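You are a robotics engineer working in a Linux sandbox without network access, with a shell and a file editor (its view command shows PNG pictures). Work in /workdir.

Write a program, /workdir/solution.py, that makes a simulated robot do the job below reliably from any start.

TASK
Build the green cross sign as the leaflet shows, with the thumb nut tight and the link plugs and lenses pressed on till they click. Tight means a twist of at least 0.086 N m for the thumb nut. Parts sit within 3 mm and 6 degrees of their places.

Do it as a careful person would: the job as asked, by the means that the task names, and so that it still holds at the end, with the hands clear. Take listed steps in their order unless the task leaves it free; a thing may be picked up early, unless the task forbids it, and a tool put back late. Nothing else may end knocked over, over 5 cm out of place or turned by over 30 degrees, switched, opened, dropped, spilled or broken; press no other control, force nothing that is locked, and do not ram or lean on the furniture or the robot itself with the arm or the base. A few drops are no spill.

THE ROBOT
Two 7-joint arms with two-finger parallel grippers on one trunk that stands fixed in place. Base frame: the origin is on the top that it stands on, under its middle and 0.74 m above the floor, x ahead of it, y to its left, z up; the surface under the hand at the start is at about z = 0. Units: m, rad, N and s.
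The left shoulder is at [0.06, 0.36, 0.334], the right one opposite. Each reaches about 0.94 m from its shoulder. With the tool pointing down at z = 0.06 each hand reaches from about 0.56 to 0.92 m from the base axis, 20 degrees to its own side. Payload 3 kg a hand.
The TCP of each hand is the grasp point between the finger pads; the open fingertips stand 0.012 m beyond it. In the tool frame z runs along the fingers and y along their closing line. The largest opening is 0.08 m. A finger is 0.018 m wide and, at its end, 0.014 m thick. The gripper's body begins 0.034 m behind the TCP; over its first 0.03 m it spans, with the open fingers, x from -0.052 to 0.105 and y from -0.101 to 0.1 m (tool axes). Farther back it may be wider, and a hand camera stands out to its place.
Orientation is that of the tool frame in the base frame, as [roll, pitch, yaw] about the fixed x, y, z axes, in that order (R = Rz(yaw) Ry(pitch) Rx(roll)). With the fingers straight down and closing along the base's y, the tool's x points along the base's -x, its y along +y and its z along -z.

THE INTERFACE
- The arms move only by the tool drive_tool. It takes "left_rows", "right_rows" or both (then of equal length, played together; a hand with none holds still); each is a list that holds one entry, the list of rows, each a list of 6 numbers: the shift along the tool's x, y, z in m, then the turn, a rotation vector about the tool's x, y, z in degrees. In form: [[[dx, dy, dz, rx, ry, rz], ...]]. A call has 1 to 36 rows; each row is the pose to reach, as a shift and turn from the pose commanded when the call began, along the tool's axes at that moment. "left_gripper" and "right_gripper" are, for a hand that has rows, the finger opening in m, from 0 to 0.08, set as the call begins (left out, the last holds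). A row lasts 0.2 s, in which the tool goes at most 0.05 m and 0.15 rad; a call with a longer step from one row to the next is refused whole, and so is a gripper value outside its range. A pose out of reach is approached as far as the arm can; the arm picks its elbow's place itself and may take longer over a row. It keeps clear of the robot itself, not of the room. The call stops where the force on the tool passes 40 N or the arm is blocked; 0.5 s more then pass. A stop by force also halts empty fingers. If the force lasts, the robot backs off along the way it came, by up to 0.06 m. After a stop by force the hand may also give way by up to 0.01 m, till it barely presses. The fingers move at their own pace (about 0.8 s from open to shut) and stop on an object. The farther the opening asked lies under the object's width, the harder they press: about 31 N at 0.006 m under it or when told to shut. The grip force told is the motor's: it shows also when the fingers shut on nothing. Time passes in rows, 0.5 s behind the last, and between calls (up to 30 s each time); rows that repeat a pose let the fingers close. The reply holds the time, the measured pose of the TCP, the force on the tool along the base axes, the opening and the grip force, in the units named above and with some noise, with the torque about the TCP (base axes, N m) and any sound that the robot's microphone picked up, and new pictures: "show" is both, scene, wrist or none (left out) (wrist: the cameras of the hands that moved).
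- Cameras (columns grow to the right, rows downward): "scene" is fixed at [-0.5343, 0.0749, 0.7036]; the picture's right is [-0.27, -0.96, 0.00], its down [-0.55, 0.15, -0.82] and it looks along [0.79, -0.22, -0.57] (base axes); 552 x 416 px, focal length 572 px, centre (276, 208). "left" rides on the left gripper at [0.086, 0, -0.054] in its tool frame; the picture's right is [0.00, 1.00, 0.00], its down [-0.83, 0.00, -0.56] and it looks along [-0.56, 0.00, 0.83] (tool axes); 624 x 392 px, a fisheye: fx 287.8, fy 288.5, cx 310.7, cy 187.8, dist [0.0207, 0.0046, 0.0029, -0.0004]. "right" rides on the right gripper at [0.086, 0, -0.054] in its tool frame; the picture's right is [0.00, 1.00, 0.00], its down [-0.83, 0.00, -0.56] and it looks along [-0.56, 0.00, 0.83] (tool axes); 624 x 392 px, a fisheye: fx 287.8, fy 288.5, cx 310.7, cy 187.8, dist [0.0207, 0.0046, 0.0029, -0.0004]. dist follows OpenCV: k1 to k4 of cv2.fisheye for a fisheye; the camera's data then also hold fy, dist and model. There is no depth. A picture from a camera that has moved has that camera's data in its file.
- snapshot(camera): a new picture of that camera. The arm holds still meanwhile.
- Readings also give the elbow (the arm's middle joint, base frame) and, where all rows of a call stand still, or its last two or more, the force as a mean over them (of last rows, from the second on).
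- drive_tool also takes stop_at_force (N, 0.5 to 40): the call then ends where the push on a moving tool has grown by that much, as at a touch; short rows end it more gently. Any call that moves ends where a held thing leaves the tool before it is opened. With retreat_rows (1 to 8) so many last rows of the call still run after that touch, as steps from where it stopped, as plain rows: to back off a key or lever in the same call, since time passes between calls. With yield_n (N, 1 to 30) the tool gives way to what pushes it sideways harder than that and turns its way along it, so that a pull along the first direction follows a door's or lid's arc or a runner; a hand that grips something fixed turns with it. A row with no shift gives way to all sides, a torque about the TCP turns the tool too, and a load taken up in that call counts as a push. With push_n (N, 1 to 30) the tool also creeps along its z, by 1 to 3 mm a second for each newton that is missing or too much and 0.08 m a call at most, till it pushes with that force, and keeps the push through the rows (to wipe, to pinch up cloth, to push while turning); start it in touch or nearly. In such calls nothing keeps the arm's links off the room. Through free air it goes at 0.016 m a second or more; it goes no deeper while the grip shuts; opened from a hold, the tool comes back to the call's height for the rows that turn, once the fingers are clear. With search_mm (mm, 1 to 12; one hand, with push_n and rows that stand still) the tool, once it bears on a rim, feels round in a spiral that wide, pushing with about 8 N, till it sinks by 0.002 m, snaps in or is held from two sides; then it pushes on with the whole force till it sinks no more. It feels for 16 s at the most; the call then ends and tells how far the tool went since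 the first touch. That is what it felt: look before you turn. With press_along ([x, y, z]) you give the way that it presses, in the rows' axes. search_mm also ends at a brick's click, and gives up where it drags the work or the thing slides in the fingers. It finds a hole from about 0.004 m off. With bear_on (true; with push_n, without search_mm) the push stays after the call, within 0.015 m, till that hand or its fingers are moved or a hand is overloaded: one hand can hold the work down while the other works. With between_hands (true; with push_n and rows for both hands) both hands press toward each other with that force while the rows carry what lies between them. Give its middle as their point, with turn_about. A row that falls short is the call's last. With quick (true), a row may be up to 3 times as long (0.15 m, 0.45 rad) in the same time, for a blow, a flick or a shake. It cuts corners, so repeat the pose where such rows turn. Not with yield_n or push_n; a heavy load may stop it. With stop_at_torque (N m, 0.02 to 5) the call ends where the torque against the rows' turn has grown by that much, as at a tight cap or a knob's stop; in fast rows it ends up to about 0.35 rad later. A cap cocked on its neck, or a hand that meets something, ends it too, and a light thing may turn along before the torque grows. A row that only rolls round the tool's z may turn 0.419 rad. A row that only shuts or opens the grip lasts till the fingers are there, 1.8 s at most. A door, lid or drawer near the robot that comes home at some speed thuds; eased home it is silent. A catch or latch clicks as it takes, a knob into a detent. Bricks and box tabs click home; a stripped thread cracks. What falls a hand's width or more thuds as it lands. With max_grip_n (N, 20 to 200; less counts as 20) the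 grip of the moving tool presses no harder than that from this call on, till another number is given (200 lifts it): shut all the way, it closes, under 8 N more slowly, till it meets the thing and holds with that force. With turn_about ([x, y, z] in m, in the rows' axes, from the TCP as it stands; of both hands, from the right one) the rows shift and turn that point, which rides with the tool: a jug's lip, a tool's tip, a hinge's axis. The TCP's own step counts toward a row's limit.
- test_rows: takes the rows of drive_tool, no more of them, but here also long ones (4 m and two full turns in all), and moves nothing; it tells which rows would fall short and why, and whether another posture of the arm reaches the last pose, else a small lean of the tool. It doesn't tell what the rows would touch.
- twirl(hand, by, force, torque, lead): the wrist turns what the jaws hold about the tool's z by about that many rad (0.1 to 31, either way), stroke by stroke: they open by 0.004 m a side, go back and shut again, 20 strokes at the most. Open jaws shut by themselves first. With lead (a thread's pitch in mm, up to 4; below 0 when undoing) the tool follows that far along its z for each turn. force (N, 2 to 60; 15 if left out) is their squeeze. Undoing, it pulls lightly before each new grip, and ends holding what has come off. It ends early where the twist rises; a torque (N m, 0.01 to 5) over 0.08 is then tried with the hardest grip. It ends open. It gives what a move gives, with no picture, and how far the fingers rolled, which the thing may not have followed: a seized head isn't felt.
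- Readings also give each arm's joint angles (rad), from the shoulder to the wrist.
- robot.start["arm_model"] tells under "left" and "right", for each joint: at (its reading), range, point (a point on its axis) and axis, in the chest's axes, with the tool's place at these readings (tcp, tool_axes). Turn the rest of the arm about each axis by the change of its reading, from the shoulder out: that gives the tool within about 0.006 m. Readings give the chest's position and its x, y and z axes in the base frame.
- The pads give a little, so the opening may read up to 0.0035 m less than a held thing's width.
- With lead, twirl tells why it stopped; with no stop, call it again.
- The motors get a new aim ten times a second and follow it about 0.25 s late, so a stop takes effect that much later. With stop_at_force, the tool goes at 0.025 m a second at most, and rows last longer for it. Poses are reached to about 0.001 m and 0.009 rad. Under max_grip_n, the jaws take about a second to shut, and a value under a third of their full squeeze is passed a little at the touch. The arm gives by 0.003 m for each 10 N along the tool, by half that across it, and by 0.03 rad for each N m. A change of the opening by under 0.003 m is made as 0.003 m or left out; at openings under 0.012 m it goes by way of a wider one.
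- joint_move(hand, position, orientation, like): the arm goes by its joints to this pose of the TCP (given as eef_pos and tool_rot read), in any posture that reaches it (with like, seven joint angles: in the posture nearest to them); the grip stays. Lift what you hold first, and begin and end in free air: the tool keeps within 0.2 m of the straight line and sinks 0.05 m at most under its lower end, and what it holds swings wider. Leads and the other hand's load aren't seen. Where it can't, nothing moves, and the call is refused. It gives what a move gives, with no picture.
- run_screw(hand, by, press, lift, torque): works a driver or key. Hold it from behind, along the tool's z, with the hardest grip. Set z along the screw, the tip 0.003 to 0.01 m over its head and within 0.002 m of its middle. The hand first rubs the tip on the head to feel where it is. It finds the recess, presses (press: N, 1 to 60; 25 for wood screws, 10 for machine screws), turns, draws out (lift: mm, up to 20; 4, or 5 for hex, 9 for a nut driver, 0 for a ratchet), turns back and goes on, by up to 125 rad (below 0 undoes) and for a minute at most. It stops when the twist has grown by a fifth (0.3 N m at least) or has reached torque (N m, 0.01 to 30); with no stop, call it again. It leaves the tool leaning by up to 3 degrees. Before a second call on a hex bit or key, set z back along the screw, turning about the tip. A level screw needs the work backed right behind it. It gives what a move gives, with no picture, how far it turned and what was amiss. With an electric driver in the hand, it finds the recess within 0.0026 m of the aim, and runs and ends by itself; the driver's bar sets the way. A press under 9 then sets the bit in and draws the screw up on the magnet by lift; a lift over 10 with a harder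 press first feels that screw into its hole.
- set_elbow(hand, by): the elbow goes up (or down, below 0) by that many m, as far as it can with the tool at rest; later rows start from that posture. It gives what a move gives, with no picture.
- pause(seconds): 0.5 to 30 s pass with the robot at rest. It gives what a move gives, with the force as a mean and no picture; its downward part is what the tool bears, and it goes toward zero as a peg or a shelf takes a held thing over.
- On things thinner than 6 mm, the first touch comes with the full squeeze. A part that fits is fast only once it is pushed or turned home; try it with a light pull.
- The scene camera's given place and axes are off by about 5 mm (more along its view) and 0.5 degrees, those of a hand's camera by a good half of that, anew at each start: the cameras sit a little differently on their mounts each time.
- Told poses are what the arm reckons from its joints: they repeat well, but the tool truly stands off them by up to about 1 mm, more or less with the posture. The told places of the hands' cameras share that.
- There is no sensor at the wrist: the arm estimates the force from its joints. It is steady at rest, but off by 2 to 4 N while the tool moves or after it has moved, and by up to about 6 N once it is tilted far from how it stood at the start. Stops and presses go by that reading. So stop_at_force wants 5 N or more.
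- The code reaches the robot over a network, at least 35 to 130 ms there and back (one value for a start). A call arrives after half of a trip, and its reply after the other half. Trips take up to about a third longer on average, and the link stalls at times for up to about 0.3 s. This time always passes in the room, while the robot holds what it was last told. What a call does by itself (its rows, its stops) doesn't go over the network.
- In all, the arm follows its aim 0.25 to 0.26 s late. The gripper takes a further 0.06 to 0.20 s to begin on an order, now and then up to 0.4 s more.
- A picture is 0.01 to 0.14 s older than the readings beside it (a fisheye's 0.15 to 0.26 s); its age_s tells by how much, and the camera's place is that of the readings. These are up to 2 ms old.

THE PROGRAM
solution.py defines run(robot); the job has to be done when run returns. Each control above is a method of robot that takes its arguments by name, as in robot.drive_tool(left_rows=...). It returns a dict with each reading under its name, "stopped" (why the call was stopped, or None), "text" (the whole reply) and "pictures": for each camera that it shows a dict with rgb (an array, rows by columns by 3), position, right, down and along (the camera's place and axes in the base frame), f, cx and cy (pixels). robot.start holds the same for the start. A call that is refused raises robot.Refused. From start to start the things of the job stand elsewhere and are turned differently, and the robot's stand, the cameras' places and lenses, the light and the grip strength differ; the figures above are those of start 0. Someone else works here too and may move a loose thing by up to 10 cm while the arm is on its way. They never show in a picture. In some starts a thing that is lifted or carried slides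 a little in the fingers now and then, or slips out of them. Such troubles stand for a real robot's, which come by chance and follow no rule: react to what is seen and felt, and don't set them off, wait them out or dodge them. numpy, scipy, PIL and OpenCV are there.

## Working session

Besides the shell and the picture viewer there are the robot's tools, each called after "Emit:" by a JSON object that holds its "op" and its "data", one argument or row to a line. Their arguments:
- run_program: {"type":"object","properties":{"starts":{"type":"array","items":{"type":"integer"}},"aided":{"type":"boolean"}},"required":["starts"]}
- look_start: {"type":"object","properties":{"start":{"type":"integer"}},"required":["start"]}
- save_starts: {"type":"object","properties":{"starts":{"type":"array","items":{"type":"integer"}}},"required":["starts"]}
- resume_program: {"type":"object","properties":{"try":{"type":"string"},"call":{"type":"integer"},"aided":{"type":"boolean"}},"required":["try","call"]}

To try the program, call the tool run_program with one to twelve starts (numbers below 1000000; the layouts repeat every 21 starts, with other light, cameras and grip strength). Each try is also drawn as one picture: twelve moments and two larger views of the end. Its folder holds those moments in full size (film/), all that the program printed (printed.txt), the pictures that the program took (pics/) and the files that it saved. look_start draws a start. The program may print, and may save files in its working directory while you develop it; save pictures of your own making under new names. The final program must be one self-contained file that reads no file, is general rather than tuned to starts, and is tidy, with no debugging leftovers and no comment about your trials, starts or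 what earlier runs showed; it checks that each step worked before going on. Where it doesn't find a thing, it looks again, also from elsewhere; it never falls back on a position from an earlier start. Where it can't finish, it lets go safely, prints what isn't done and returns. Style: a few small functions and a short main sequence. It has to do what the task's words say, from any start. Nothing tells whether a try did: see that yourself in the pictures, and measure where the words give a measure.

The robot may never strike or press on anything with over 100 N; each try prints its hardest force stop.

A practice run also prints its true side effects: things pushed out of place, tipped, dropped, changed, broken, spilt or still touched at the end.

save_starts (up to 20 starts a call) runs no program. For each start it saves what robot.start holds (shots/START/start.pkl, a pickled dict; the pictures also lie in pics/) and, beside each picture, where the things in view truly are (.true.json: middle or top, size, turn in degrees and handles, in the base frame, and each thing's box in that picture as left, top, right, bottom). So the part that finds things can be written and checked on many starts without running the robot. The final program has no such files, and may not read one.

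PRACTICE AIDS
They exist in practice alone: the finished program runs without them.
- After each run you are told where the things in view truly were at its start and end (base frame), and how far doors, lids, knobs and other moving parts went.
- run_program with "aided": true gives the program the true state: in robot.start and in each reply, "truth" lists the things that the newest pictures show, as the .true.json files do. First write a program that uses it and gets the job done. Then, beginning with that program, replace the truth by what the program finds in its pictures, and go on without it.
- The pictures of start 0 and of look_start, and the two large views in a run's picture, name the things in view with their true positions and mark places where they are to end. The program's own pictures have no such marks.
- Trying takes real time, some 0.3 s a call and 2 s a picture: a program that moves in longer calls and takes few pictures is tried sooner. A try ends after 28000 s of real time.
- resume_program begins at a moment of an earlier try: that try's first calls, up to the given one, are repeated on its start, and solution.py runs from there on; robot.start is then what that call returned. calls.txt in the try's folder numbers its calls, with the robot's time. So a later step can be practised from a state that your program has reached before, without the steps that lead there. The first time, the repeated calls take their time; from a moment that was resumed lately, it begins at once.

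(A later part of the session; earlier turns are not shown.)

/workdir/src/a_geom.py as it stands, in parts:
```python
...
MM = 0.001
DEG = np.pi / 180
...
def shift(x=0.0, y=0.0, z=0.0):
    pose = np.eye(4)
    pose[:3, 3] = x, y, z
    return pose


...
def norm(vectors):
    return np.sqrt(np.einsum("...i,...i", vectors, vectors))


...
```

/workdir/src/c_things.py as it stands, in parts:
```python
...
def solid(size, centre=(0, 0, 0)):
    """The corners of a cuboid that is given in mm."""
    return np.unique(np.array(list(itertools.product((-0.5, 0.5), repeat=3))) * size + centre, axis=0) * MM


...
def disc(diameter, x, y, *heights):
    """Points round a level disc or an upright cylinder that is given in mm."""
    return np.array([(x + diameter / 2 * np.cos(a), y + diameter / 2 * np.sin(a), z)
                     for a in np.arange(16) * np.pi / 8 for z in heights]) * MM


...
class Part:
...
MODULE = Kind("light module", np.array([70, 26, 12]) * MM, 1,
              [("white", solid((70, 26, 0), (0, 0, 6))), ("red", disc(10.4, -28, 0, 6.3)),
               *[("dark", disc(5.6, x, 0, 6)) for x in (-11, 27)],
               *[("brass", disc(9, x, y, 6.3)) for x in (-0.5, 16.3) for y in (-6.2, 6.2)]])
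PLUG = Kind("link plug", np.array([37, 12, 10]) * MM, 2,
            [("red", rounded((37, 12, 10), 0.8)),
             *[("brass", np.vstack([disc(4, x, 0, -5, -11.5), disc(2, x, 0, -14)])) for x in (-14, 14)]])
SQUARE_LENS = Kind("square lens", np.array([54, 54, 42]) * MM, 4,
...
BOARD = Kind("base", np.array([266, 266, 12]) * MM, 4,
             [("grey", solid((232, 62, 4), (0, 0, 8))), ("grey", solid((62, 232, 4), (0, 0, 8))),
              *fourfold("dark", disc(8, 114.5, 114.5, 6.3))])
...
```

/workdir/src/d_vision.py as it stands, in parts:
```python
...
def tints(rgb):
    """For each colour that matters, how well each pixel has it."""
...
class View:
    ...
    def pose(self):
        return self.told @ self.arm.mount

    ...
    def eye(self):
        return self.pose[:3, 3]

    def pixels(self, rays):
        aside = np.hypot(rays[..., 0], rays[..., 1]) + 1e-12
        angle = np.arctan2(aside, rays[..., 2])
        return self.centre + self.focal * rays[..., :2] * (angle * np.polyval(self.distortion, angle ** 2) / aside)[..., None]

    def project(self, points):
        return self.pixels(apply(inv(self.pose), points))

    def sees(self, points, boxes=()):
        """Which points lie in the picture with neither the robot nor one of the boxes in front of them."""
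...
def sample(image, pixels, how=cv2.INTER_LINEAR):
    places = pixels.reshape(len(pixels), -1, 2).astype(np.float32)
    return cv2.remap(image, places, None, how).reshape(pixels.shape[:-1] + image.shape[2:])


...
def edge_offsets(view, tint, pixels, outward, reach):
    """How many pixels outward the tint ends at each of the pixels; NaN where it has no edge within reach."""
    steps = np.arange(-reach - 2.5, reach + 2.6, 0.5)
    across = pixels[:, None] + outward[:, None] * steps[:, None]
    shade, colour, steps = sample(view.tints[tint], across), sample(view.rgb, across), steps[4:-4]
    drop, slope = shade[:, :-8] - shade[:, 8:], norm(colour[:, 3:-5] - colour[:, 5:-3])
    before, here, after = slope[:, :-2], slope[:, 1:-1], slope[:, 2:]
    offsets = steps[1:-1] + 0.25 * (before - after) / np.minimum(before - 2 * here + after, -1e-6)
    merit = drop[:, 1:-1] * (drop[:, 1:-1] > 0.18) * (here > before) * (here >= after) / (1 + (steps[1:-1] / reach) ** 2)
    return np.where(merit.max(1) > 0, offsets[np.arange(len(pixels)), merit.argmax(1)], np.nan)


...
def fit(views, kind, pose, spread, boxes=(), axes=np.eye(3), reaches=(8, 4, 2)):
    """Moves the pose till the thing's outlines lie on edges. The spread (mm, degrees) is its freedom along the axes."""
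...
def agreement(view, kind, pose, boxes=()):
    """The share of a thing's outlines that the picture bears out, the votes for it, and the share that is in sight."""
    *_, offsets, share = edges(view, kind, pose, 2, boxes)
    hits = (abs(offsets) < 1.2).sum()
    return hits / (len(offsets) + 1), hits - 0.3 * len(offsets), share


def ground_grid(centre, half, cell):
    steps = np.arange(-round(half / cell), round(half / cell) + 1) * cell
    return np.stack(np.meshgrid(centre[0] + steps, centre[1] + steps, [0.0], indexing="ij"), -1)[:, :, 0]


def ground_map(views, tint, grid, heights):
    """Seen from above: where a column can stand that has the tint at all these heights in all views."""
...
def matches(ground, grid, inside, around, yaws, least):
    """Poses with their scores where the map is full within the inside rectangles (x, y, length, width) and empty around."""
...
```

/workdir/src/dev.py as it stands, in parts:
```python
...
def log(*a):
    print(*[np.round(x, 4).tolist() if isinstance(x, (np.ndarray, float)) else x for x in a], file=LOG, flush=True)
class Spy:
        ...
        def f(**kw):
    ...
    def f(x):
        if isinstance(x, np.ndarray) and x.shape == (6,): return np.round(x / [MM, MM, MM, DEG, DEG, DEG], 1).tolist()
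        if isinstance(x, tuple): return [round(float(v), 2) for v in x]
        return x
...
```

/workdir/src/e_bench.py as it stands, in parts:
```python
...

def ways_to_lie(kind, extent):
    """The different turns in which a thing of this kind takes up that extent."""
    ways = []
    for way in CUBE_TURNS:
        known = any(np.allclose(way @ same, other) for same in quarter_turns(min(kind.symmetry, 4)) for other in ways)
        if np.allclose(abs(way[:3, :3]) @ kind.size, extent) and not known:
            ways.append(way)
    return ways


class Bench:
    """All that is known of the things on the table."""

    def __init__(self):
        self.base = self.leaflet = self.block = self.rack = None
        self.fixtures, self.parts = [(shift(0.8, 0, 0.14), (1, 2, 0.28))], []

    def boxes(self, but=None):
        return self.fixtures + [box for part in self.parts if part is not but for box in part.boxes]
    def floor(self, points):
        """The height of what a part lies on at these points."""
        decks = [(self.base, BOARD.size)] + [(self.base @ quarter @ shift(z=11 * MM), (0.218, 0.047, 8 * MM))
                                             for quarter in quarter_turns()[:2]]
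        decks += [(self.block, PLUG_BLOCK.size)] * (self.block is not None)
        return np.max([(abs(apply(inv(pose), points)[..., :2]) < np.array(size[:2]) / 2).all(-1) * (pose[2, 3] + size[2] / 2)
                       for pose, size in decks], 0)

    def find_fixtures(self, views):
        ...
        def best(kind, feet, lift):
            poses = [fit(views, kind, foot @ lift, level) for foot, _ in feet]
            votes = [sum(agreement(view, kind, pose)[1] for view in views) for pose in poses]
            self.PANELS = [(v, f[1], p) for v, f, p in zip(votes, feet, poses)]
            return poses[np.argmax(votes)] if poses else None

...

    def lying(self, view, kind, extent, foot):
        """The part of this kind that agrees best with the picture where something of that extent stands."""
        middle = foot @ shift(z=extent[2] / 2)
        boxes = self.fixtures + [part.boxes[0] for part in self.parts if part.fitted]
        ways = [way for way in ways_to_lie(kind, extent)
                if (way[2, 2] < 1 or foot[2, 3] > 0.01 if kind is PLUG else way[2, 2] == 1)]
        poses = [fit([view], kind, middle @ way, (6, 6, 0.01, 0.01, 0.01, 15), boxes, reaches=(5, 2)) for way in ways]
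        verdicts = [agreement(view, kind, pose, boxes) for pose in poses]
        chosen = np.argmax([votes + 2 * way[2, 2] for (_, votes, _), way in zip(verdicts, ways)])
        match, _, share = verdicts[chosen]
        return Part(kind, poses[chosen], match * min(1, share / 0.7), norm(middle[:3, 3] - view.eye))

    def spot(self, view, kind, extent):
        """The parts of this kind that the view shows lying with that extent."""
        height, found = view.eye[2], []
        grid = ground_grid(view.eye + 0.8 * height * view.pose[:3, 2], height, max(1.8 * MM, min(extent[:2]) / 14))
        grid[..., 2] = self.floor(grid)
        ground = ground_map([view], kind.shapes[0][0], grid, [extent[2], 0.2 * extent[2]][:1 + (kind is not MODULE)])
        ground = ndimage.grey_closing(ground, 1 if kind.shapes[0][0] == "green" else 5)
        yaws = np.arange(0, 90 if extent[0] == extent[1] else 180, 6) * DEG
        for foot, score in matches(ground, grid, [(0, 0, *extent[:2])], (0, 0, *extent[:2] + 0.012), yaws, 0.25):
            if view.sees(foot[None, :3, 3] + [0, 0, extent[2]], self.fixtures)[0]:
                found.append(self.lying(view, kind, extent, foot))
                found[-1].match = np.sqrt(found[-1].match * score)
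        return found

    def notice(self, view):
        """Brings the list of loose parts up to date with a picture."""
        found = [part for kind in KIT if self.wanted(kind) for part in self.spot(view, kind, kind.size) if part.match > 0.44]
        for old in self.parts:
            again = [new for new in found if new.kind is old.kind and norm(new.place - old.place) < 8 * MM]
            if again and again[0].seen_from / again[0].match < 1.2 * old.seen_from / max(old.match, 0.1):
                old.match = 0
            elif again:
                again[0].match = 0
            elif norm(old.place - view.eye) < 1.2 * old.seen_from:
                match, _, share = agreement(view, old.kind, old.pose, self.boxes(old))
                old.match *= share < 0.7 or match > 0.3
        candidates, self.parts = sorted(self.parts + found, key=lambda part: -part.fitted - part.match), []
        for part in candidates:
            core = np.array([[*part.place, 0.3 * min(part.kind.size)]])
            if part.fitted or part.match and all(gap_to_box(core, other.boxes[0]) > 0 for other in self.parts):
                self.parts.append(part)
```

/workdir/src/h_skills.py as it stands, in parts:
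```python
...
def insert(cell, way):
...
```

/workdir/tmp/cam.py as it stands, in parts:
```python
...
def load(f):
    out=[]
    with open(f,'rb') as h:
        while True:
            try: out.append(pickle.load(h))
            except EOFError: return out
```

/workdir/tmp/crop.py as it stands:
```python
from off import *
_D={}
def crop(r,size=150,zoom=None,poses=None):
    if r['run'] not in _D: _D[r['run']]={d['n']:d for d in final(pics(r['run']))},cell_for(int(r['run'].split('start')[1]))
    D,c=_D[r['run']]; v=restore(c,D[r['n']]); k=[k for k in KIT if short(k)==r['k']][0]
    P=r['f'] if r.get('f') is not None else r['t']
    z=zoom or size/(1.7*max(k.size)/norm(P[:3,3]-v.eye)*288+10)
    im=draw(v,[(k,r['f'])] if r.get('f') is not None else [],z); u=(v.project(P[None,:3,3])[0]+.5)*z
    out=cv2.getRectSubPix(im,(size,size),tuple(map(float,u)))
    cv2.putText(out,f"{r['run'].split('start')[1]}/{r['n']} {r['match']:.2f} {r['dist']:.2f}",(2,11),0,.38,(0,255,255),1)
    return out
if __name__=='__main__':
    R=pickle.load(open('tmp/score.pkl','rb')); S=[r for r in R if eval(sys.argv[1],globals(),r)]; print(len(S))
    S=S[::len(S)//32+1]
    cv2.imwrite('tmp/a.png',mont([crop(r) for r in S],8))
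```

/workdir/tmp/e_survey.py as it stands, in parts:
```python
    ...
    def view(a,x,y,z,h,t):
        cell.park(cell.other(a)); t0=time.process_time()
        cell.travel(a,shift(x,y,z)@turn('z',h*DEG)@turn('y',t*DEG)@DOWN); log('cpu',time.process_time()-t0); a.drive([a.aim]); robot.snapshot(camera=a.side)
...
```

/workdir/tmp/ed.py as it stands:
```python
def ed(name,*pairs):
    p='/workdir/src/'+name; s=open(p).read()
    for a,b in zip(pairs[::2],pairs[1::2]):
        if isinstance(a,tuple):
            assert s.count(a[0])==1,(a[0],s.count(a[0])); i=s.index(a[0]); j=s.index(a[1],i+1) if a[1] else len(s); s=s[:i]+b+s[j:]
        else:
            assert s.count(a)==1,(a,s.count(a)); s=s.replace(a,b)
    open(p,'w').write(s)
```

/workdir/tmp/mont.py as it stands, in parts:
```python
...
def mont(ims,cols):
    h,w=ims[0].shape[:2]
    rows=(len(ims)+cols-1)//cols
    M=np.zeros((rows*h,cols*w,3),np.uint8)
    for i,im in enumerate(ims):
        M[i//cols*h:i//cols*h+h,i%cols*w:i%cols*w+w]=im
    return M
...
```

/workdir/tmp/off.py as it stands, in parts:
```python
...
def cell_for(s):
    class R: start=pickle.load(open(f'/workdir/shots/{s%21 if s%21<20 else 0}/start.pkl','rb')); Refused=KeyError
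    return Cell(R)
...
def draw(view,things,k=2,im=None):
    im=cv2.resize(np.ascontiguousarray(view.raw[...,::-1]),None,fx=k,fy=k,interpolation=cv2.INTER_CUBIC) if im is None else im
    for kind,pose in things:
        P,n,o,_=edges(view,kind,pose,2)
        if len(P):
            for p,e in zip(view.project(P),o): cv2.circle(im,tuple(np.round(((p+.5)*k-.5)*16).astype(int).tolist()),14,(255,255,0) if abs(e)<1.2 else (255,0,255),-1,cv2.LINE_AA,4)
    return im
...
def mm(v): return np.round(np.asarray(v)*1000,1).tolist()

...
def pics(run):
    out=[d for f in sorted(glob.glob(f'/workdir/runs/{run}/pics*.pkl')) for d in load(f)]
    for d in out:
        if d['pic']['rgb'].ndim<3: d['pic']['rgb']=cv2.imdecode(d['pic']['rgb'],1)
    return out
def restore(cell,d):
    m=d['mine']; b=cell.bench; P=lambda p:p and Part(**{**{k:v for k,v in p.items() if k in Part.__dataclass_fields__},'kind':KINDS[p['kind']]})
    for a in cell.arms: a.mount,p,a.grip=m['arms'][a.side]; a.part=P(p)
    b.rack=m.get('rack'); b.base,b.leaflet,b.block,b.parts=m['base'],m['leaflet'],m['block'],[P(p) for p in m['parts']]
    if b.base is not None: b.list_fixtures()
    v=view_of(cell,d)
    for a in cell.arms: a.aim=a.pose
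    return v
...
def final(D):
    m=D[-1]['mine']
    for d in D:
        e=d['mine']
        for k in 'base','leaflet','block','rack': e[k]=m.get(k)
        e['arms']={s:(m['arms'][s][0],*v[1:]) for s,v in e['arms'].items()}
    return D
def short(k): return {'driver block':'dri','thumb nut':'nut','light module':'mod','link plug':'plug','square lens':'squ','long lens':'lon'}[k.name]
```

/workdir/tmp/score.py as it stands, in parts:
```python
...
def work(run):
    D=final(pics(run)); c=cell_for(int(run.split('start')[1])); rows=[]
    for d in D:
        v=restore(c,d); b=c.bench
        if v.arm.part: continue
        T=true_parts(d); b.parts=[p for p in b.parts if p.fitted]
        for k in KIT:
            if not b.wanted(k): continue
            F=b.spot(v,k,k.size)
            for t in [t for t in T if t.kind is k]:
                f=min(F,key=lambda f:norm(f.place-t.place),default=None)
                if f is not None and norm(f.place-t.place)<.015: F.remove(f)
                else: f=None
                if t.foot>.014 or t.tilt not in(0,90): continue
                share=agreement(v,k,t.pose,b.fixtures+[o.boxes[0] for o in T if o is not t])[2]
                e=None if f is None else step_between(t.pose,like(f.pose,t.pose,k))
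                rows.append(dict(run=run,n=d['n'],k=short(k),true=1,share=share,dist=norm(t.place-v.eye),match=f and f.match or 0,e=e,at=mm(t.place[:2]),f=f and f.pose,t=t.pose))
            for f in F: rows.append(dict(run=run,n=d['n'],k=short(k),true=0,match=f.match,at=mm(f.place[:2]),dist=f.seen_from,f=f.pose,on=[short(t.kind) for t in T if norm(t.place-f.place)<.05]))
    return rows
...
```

```bash
cd /workdir && cat > tmp/e.py <<'E'
from ed import ed
ed('c_things.py','''[("white", solid((70, 26, 0), (0, 0, 6))), ("red",''','''[("grey", solid((70, 26, 12))), ("white", solid((70, 26, 0), (0, 0, 6))), ("red",''',
'solid((232, 62, 4), (0, 0, 8))), ("grey", solid((62, 232, 4), (0, 0, 8))','solid((232, 62, 4), (0, 0, 8))), ("grey", solid((62, 232, 4), (0, 0, 8))')
ed('e_bench.py','kind.size, extent) and','kind.size, extent, atol=2.5 * MM) and',
'''            self.PANELS = [(v, f[1], p) for v, f, p in zip(votes, feet, poses)]
''','',
('    def lying(','    def notice('),'''    def lying(self, view, kind, extent, foot):
        """The part of this kind that agrees best with the picture where something of that extent stands."""
        boxes = self.fixtures + [part.boxes[0] for part in self.parts if part.fitted]
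        ways = [way for way in ways_to_lie(kind, extent)
                if (way[2, 2] < 1 or foot[2, 3] > 0.01 if kind is PLUG else way[2, 2] == 1)]
        poses = [fit([view], kind, foot @ resting(kind, way), SLIDING, boxes, reaches=(5, 2)) for way in ways]
        verdicts = [agreement(view, kind, pose, boxes) for pose in poses]
        chosen = np.argmax([votes + 2 * way[2, 2] for (_, votes, _), way in zip(verdicts, ways)])
        match, _, share = verdicts[chosen]
        return Part(kind, poses[chosen], match * min(1, share / 0.7), view.remoteness(foot))

    def spot(self, view, kind, extent):
        """The parts of this kind that the view shows lying with that extent."""
        height, tint, found = view.eye[2], kind.shapes[0][0], []
        grid = ground_grid(view.eye + 0.8 * height * view.pose[:3, 2], 0.06 + height, max(1.8 * MM, min(extent[:2]) / 14))
        grid[..., 2] = self.floor(grid)
        top = ground_map([view], "white" if kind is MODULE else tint, grid, [extent[2]])
        ground = np.minimum(top, ground_map([view], tint, grid, [0.2 * extent[2]]) + 0.4 * (kind is MODULE))
        ground = ndimage.grey_closing(ground, 1 if tint == "green" else 5)
        yaws = np.arange(0, 90 if extent[0] == extent[1] else 180, 6) * DEG
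        for foot, score in matches(ground, grid, [(0, 0, *extent[:2])], (0, 0, *extent[:2] + 0.012), yaws, 0.25):
            if view.sees(foot[None, :3, 3] + [0, 0, extent[2]], self.fixtures)[0]:
                found.append(self.lying(view, kind, extent, foot))
                found[-1].match = np.sqrt(found[-1].match * score)
        return found

''',
'''class Bench:''','''def resting(kind, way):
    """The pose of a thing that lies on the ground in this way."""
    return shift(z=abs(way[2, :3]) @ kind.size / 2) @ way


class Bench:''',
'def ways_to_lie(','''SLIDING = (8, 8, 0.01, 0.01, 0.01, 15)


def ways_to_lie(''')
ed('d_vision.py','''    def pixels(self''','''    def remoteness(self, pose):
        """The distance to a place on the table; it counts the more, the flatter the place is seen."""
        return norm(pose[:3, 3] - self.eye) ** 2 / self.eye[2]

    def pixels(self''')
E
cd tmp && python3 e.py && cd .. && sed -i 's/dist=f.seen_from/dist=norm(f.place-v.eye)/' tmp/score.py && time OMP_NUM_THREADS=1 python3 tmp/score.py 015_start0 015_start1 015_start10; python3 -c "
import sys; sys.path.insert(0,'tmp')
from cam import load
D=load('runs/015_start0/pics03.pkl'); print({k:v for k,v in D[-1]['state'].items() if not k.startswith(('left','right','arm_model','chest'))})"; grep -h -o "heard[^|]*" runs/015*/log.txt | sort | uniq -c; grep -h search_mm runs/015*/log.txt | sed 's/.*q \[[^]]*\]//' | sed 's/[0-9.]\+/N/g' | sort | uniq -c | cut -c1-330
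```

```text
dri 0.25 3/3 match [0.73 0.75] err [0.6 0.8 0.8] deg [0.4 0.5] flipped 0 false 1 0.44
dri 0.5 4/4 match [0.62 0.68] err [1.1 1.2 1.2] deg [0.7 0.8] flipped 0 false 3 0.56
dri 2 0/1 match [0.41 0.41] err [0. 0. 0.] deg [0. 0.] flipped 0 false 3 0.51
nut 0.25 2/2 match [0.79 0.81] err [0.8 1.  1.1] deg [7.7 8.7] flipped 0 false 0 0
nut 0.5 9/21 match [0. 0.] err [1.  1.5 1.7] deg [10.6 11.1] flipped 0 false 0 0
nut 2 1/1 match [0.57 0.57] err [6.6 6.6 6.6] deg [8.4 8.4] flipped 0 false 1 0.45
mod 0.25 32/32 match [0.68 0.8 ] err [1.  1.7 3.4] deg [0.3 0.5] flipped 0 false 3 0.55
mod 0.5 50/65 match [0.   0.69] err [0.9 1.6 3.3] deg [0.4 0.7] flipped 0 false 5 0.6
mod 2 11/14 match [0.   0.55] err [1.5 2.7 5.1] deg [  1.1 179.8] flipped 5 false 1 0.48
plug 0.25 56/56 match [0.71 0.78] err [1.3 2.2 2.8] deg [0.4 1.1] flipped 1 false 0 0
plug 0.5 53/85 match [0.   0.72] err [1.  2.5 4. ] deg [0.4 1.5] flipped 1 false 8 0.57
plug 2 15/19 match [0.   0.74] err [2.1 3.3 4.3] deg [  0.7 107.9] flipped 2 false 0 0
squ 0.25 4/5 match [0.32 0.73] err [0.5 1.3 1.6] deg [0.3 0.6] flipped 0 false 2 0.52
squ 0.5 9/14 match [0.   0.57] err [0.9 1.9 2.3] deg [0.4 1.1] flipped 0 false 62 0.64
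squ 2 0/3 match [0. 0.] err [0. 0. 0.] deg [0. 0.] flipped 0 false 8 0.6
lon 0.25 24/26 match [0.67 0.78] err [1.1 1.6 1.9] deg [  0.4 179.6] flipped 4 false 1 0.54
lon 0.5 42/53 match [0.  0.7] err [0.9 2.1 3. ] deg [  0.6 179.7] flipped 18 false 8 0.58
lon 2 5/8 match [0.  0.6] err [1.2 1.8 2.1] deg [0.3 0.7] flipped 0 false 0 0
{'stopped': None, 'clock': 1091.1, 'taken': '', 'stopped in row 18 (left hand)': "the force on the tool changed by as much as was asked; the commanded pose now lies on the row's line, as far along as the tool got", 'stopped in row 5 (left hand)': "the force on the tool changed by as much as was asked; the commanded pose now lies on the row's line, as far along as the tool got", 'the left tool went since the first touch': [-0.0001, 0.0001, -0.0012], 'stopped in row 3 (left hand)': 'it sank and bears again, or is held from two sides; the commanded pose is now the measured one', 'fingers rolled': 2.601, 'strokes': 3, 'stopped in row 9 (left hand)': "the force on the tool changed by as much as was asked; the commanded pose now lies on the row's line, as far along as the tool got", 'stopped in row 5 (right hand)': "the force on the tool changed by as much as was asked; the commanded pose now lies on the row's line, as far along as the tool got", 'the right tool went since the first touch': [-0.0003, 0.0003, -0.0035], 'stopped in row 3 (right hand)': 'the force on the tool passed its limit at 40 N (the readings are from after the stop); the commanded pose is now the measured one', 'heard': 'snap', 'stops so far': '1, the hardest at 40 N', 'stopped in row 10 (right hand)': "the force on the tool changed by as much as was asked; the commanded pose now lies on the row's line, as far along as the tool got", 'stopped in row 7 (right hand)': "the force on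 the tool changed by as much as was asked; the commanded pose now lies on the row's line, as far along as the tool got", 'stopped in row 23 (left hand)': "the force on the tool changed by as much as was asked; the commanded pose now lies on the row's line, as far along as the tool got", 'stopped in row 31 (right hand)': "the force on the tool changed by as much as was asked; the commanded pose now lies on the row's line, as far along as the tool got", 'stopped in row 31 (left hand)': "the force on the tool changed by as much as was asked; the commanded pose now lies on the row's line, as far along as the tool got"}
      7 heard: snap
      5 heard: snap 
      1  None the left tool went since the first touch: [-N, N, -N]
      1  None the left tool went since the first touch: [N, N, -N]
      1  stopped in row N (left hand): it sank and bears again, or is held from two sides; the commanded pose is now the measured one the left tool went since the first touch: [-N, -N, -N] | stopped in row N (left hand): it sank and bears again, or is held from two sides; the commanded pose is now the measured one
      1  stopped in row N (left hand): it sank and bears again, or is held from two sides; the commanded pose is now the measured one the left tool went since the first touch: [-N, N, -N] | heard: snap | stops so far: N, the hardest at N N | stopped in row N (left hand): it sank and bears again, or is held from two sides; the co
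      3  stopped in row N (left hand): it sank and bears again, or is held from two sides; the commanded pose is now the measured one the left tool went since the first touch: [-N, N, -N] | stopped in row N (left hand): it sank and bears again, or is held from two sides; the commanded pose is now the measured one
      1  stopped in row N (left hand): it sank and bears again, or is held from two sides; the commanded pose is now the measured one the left tool went since the first touch: [N, -N, -N] | stopped in row N (left hand): it sank and bears again, or is held from two sides; the commanded pose is now the measured one
      4  stopped in row N (left hand): it sank and bears again, or is held from two sides; the commanded pose is now the measured one the left tool went since the first touch: [N, N, -N] | stopped in row N (left hand): it sank and bears again, or is held from two sides; the commanded pose is now the measured one
      1  stopped in row N (left hand): it sank and bears again, or is held from two sides; the commanded pose is now the measured one the left tool went since the first touch: [N, N, -N] | stops so far: N, the hardest at N N | stopped in row N (left hand): it sank and bears again, or is held from two sides; the commanded pose is
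      2  stopped in row N (right hand): it sank and bears again, or is held from two sides; the commanded pose is now the measured one the right tool went since the first touch: [-N, -N, -N] | stopped in row N (right hand): it sank and bears again, or is held from two sides; the commanded pose is now the measured one
      2  stopped in row N (right hand): it sank and bears again, or is held from two sides; the commanded pose is now the measured one the right tool went since the first touch: [-N, N, -N] | stopped in row N (right hand): it sank and bears again, or is held from two sides; the commanded pose is now the measured one
      4  stopped in row N (right hand): it sank and bears again, or is held from two sides; the commanded pose is now the measured one the right tool went since the first touch: [N, -N, -N] | stopped in row N (right hand): it sank and bears again, or is held from two sides; the commanded pose is now the measured one
real	1m24.012s
user	2m8.068s
sys	0m2.361s
```

```bash
cd /workdir && grep -h "limit at 40" runs/015*/log.txt | cut -c1-200; OMP_NUM_THREADS=1 python3 tmp/crop.py "(true and share>.9 and dist<.28 and k!='nut' and match>.44 and norm(e[3:])>.5) or (not true and k!='squ' and match>.52)"
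```

```text
# 253 592.3 drive_tool {'right_rows': [-0.0, 0.0, 0.0, 0.0, -0.0, -0.0, 10], 'push_n': 30} -> [0.3779, -0.1521, 0.0512] F [-0.4, 1.3, 2.7] M [-0.21, 0.01, -0.07] w 0.0108 30.6 q [1.904, 0.6, -1.077, 2
17
```

View /workdir/tmp/a.png

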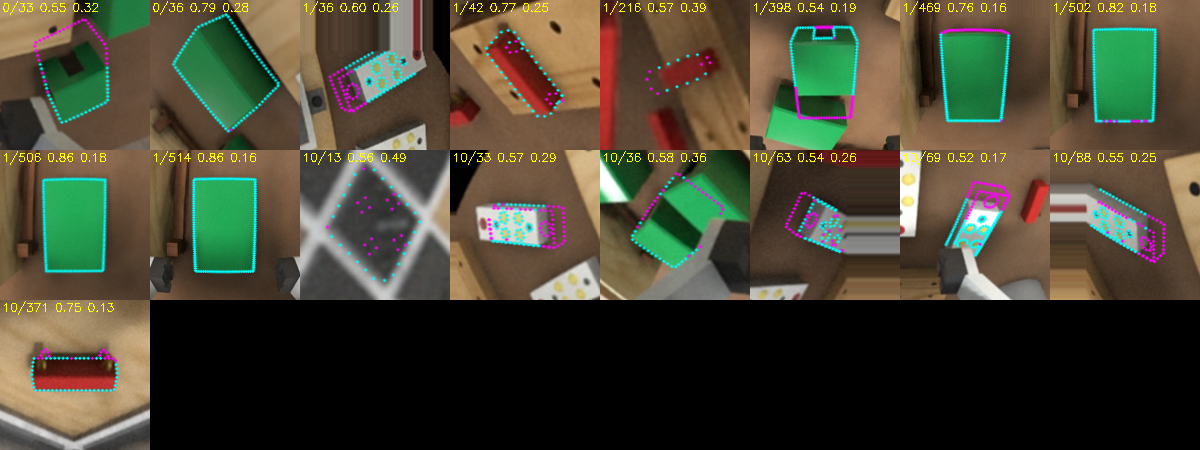

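```bash
cd /workdir && cat > tmp/e.py <<'E'
from ed import ed
ed('c_things.py','''*[("brass", np.vstack([disc(4''','''*[(None, np.vstack([disc(4''')
ed('d_vision.py','''    shade, colour, steps = sample(view.tints[tint], across), sample(view.rgb, across), steps[4:-4]
    drop, slope = shade[:, :-8] - shade[:, 8:], norm(colour[:, 3:-5] - colour[:, 5:-3])
''','''    colour, steps = sample(view.rgb, across), steps[4:-4]
    shade = sample(view.tints[tint], across) if tint else 0.6 * np.log(colour + 20)
    drop, slope = shade[:, :-8] - shade[:, 8:], norm(colour[:, 3:-5] - colour[:, 5:-3])
    drop = drop if tint else norm(drop)
''')
E
cd tmp && python3 e.py && cd .. && cat > tmp/t.py <<'E'
from off import *
ims=[]
for run in ['015_start0','015_start1','015_start10']:
    c=cell_for(int(run.split('start')[1]))
    for d in final(pics(run)):
        v=restore(c,d); a=v.arm
        if not a.part: continue
        k=a.part.kind; P=a.pose@a.grip; off=shift(z=-.0045*(k is PLUG))
        t=min([t for t in d['truth'] if t['name']==k.name],key=lambda t:norm(P[:3,3]-t['centre']),default=None)
        if not t: continue
        F=fit([v],k,P,(3,.3,3,.3,8,.3),axes=a.pose[:3,:3],reaches=(12,6,3,2))
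        e=lambda X:mm(a.pose[:3,:3].T@((X@off)[:3,3]-t['centre']))
        tl=lambda X:round(np.degrees(np.arccos(min(1,X[2,2])))-t['tilt'])
        ims.append((short(k),f"{run[9:]}/{d['n']} dead{e(P)}{tl(P)} fit{e(F)}{tl(F)} ag{agreement(v,k,F)[0]:.2f}".replace(', ',' '),draw(v,[(k,F)],1)[130:392,182:442]))
ims.sort(key=lambda x:x[0]); 
for i,(k,s,_) in enumerate(ims):
    if i%2==0: print(k,s)
cv2.imwrite('tmp/a.png',mont([x[2] for x in ims[::6]],5))
E
OMP_NUM_THREADS=1 python3 tmp/t.py
```

```text
dri 0/47 dead[0.9 -0.3 -0.7]0 fit[-0.2 -0.9 0.2]0 ag0.75
dri 1/49 dead[-0.2 0.6 -0.2]0 fit[0.3 0.6 0.2]0 ag0.75
dri 10/48 dead[-0.3 0.7 -0.2]0 fit[-0.1 0.7 0.5]0 ag0.60
lon 0/411 dead[0.8 0.1 0.1]0 fit[1.4 -0.6 0.4]0 ag0.86
lon 0/440 dead[0.5 -0.3 0.2]0 fit[0.2 -0.8 -0.3]0 ag0.90
lon 0/462 dead[0.2 1.1 0.1]0 fit[0.3 0.8 -0.1]0 ag0.68
lon 0/486 dead[0.1 -0.0 -0.6]0 fit[0.4 -0.7 0.5]0 ag0.77
lon 0/510 dead[0.2 -1.1 -0.3]0 fit[-0.1 -0.9 0.2]1 ag0.79
lon 1/438 dead[1.0 0.9 -0.1]0 fit[0.9 0.8 -0.0]0 ag0.89
lon 1/459 dead[0.7 0.3 0.9]-1 fit[1.3 0.0 0.6]-1 ag0.91
lon 10/419 dead[0.3 0.2 -0.1]0 fit[0.3 -0.5 -0.1]0 ag0.82
mod 0/122 dead[1.2 0.1 -0.2]0 fit[0.7 -1.0 -0.2]0 ag0.80
mod 0/153 dead[1.0 0.7 0.6]0 fit[0.5 0.6 0.8]0 ag0.61
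mod 1/106 dead[1.5 -0.5 0.1]0 fit[1.0 -0.6 0.2]0 ag0.86
mod 1/131 dead[0.7 0.0 0.6]0 fit[0.8 -0.4 0.3]0 ag0.80
mod 1/157 dead[1.1 -0.6 0.8]0 fit[1.5 -1.0 0.2]0 ag0.85
mod 1/182 dead[1.6 -0.3 0.4]0 fit[1.5 -0.5 0.1]0 ag0.86
mod 10/81 dead[0.3 0.4 -0.3]0 fit[0.1 -0.2 -0.1]0 ag0.56
mod 10/109 dead[1.3 -0.2 -0.1]0 fit[0.1 -1.0 -0.2]1 ag0.49
mod 10/134 dead[1.0 0.3 -2.0]0 fit[0.6 -0.4 0.2]0 ag0.58
mod 10/159 dead[0.4 0.1 0.4]0 fit[0.8 -0.4 0.1]0 ag0.55
nut 0/75 dead[1.2 0.3 -0.4]0 fit[0.7 -0.2 -0.5]1 ag0.85
nut 0/83 dead[-0.9 0.3 -0.9]2 fit[0.4 -0.2 -0.0]1 ag0.71
nut 1/76 dead[0.9 -0.2 -0.1]0 fit[1.4 -0.5 -0.3]0 ag0.97
nut 1/85 dead[1.2 0.2 -0.0]0 fit[1.9 -0.2 -0.6]0 ag0.94
plug 0/182 dead[1.0 0.1 -0.0]0 fit[1.5 -0.5 0.6]-1 ag0.78
plug 0/224 dead[-0.4 -0.0 -0.1]0 fit[-3.1 0.0 2.7]-5 ag0.70
plug 0/271 dead[-0.4 0.1 -0.2]0 fit[-1.6 -0.2 1.1]1 ag0.54
plug 0/295 dead[-1.4 0.1 -0.1]0 fit[-3.2 -0.0 2.9]-3 ag0.74
plug 0/327 dead[-0.4 -0.1 0.1]0 fit[0.3 -0.3 0.6]0 ag0.80
plug 0/348 dead[0.8 -0.4 -1.4]-4 fit[0.8 -0.7 0.5]-2 ag0.46
plug 1/211 dead[0.2 -0.3 -0.4]0 fit[0.3 -0.5 0.7]0 ag0.86
plug 1/247 dead[0.4 0.1 -0.2]0 fit[1.3 -0.1 0.6]5 ag0.87
plug 1/268 dead[0.5 -0.0 -0.1]0 fit[0.9 -0.2 0.7]0 ag0.78
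plug 1/301 dead[0.6 -0.1 0.1]0 fit[1.1 -0.3 0.8]0 ag0.90
plug 1/331 dead[1.3 -0.1 -0.6]0 fit[2.8 -0.3 -1.0]0 ag0.63
plug 1/372 dead[-0.3 -0.9 0.6]0 fit[0.4 -1.0 0.8]-1 ag0.81
plug 10/179 dead[-0.9 0.1 0.3]0 fit[-2.3 0.1 3.3]-7 ag0.70
plug 10/199 dead[0.8 -1.0 -4.6]-5 fit[2.1 -0.9 -4.9]10 ag0.51
plug 10/236 dead[2.9 -0.7 -0.7]0 fit[2.0 -0.6 0.2]-1 ag0.69
plug 10/259 dead[0.6 -0.4 -2.2]-3 fit[3.1 -0.8 -0.0]1 ag0.55
plug 10/309 dead[2.0 0.4 -3.8]-1 fit[0.8 0.6 0.0]2 ag0.73
plug 10/345 dead[1.3 -0.1 -0.3]0 fit[-1.1 -0.1 0.8]-1 ag0.98
squ 0/384 dead[0.3 0.1 0.2]0 fit[0.2 -0.3 0.6]0 ag0.82
squ 1/405 dead[0.7 0.3 0.5]0 fit[0.7 0.1 0.9]0 ag0.59
squ 10/391 dead[0.7 0.5 0.5]0 fit[-0.0 0.5 1.0]0 ag0.70
```

View /workdir/tmp/a.png

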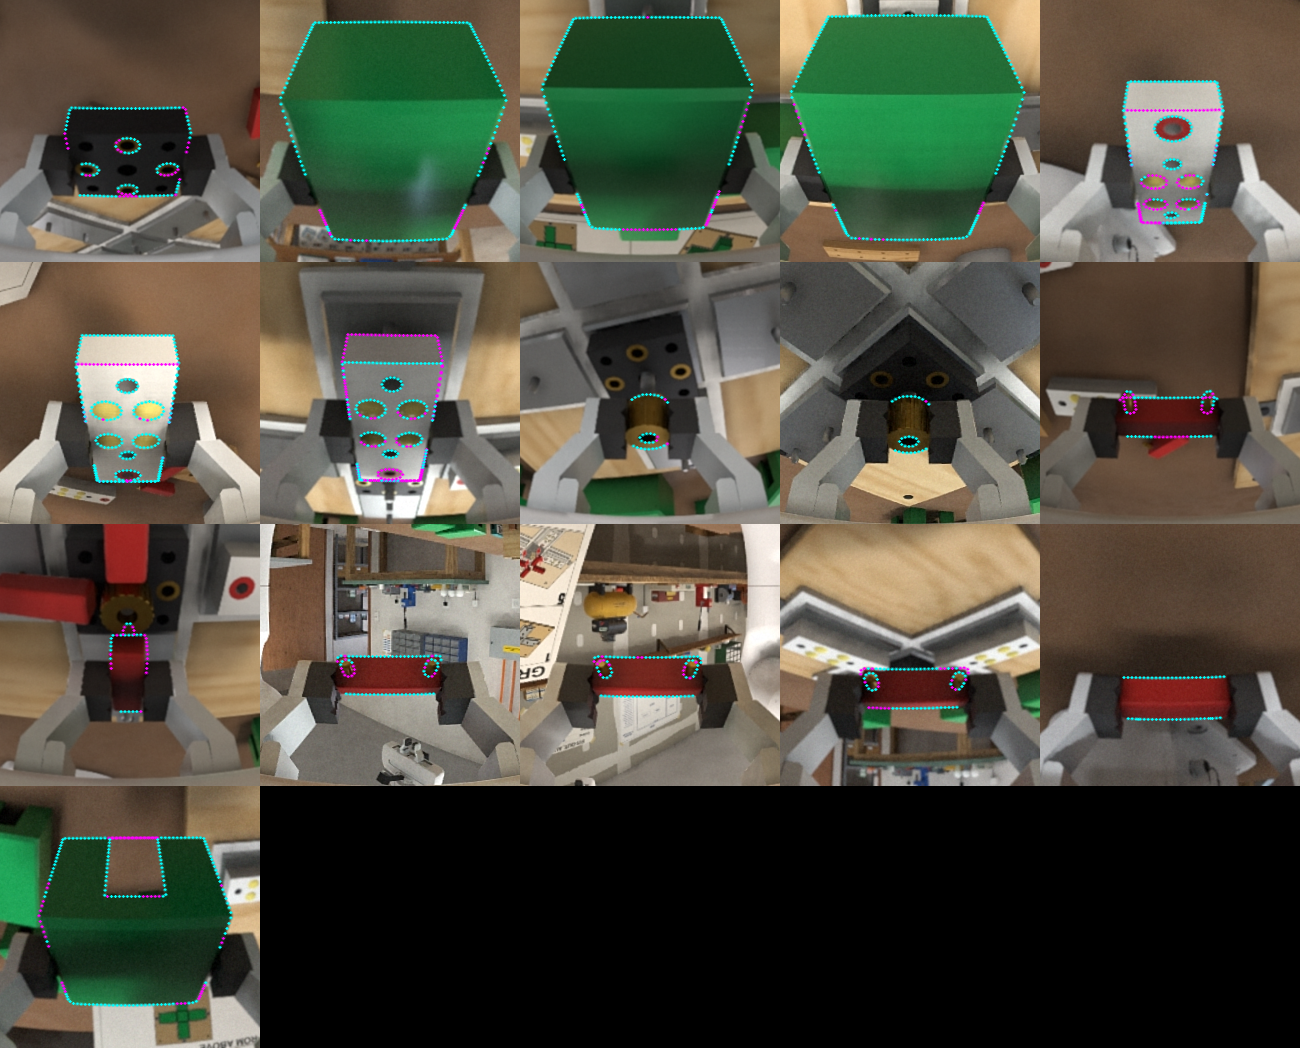

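```bash
cd /workdir && cat > tmp/t.py <<'E'
from off import *
ims=[];ims2=[]
for run,ns in [('015_start0',(219,224,229,295)),('015_start1',(211,216,273)),('015_start10',(179,189,250))]:
    c=cell_for(int(run.split('start')[1]))
    for d in final(pics(run)):
        v=restore(c,d); a=next((a for a in c.arms if a.part),None)
        if not a or a.part.kind is not PLUG or not (d['n'] in ns or a is not v.arm): continue
        P=a.pose@a.grip; z=2.2; u=(v.project(P[None,:3,3])[0]+.5)*z; print(run,d['n'],a is v.arm,end='; ')
        ims.append(cv2.getRectSubPix(draw(v,[],z),(300,170),tuple(map(float,u)))); ims2.append(cv2.getRectSubPix(draw(v,[(PLUG,P)],z),(300,170),tuple(map(float,u))))
g=lambda i:np.uint8(255*(i/255)**.7)
cv2.imwrite('tmp/a.png',mont([g(i) for i in ims[:4]+ims2[:4]+ims[5:9]+ims2[5:9]],4))
E
OMP_NUM_THREADS=1 python3 tmp/t.py
```

```text
015_start0 224 True; 015_start0 229 False; 015_start0 295 True; 015_start0 300 False; 015_start0 337 False; 015_start1 211 True; 015_start1 216 False; 015_start1 273 False; 015_start1 376 False; 015_start10 179 True; 015_start10 187 False; 015_start10 248 False; 015_start10 313 False; 
```

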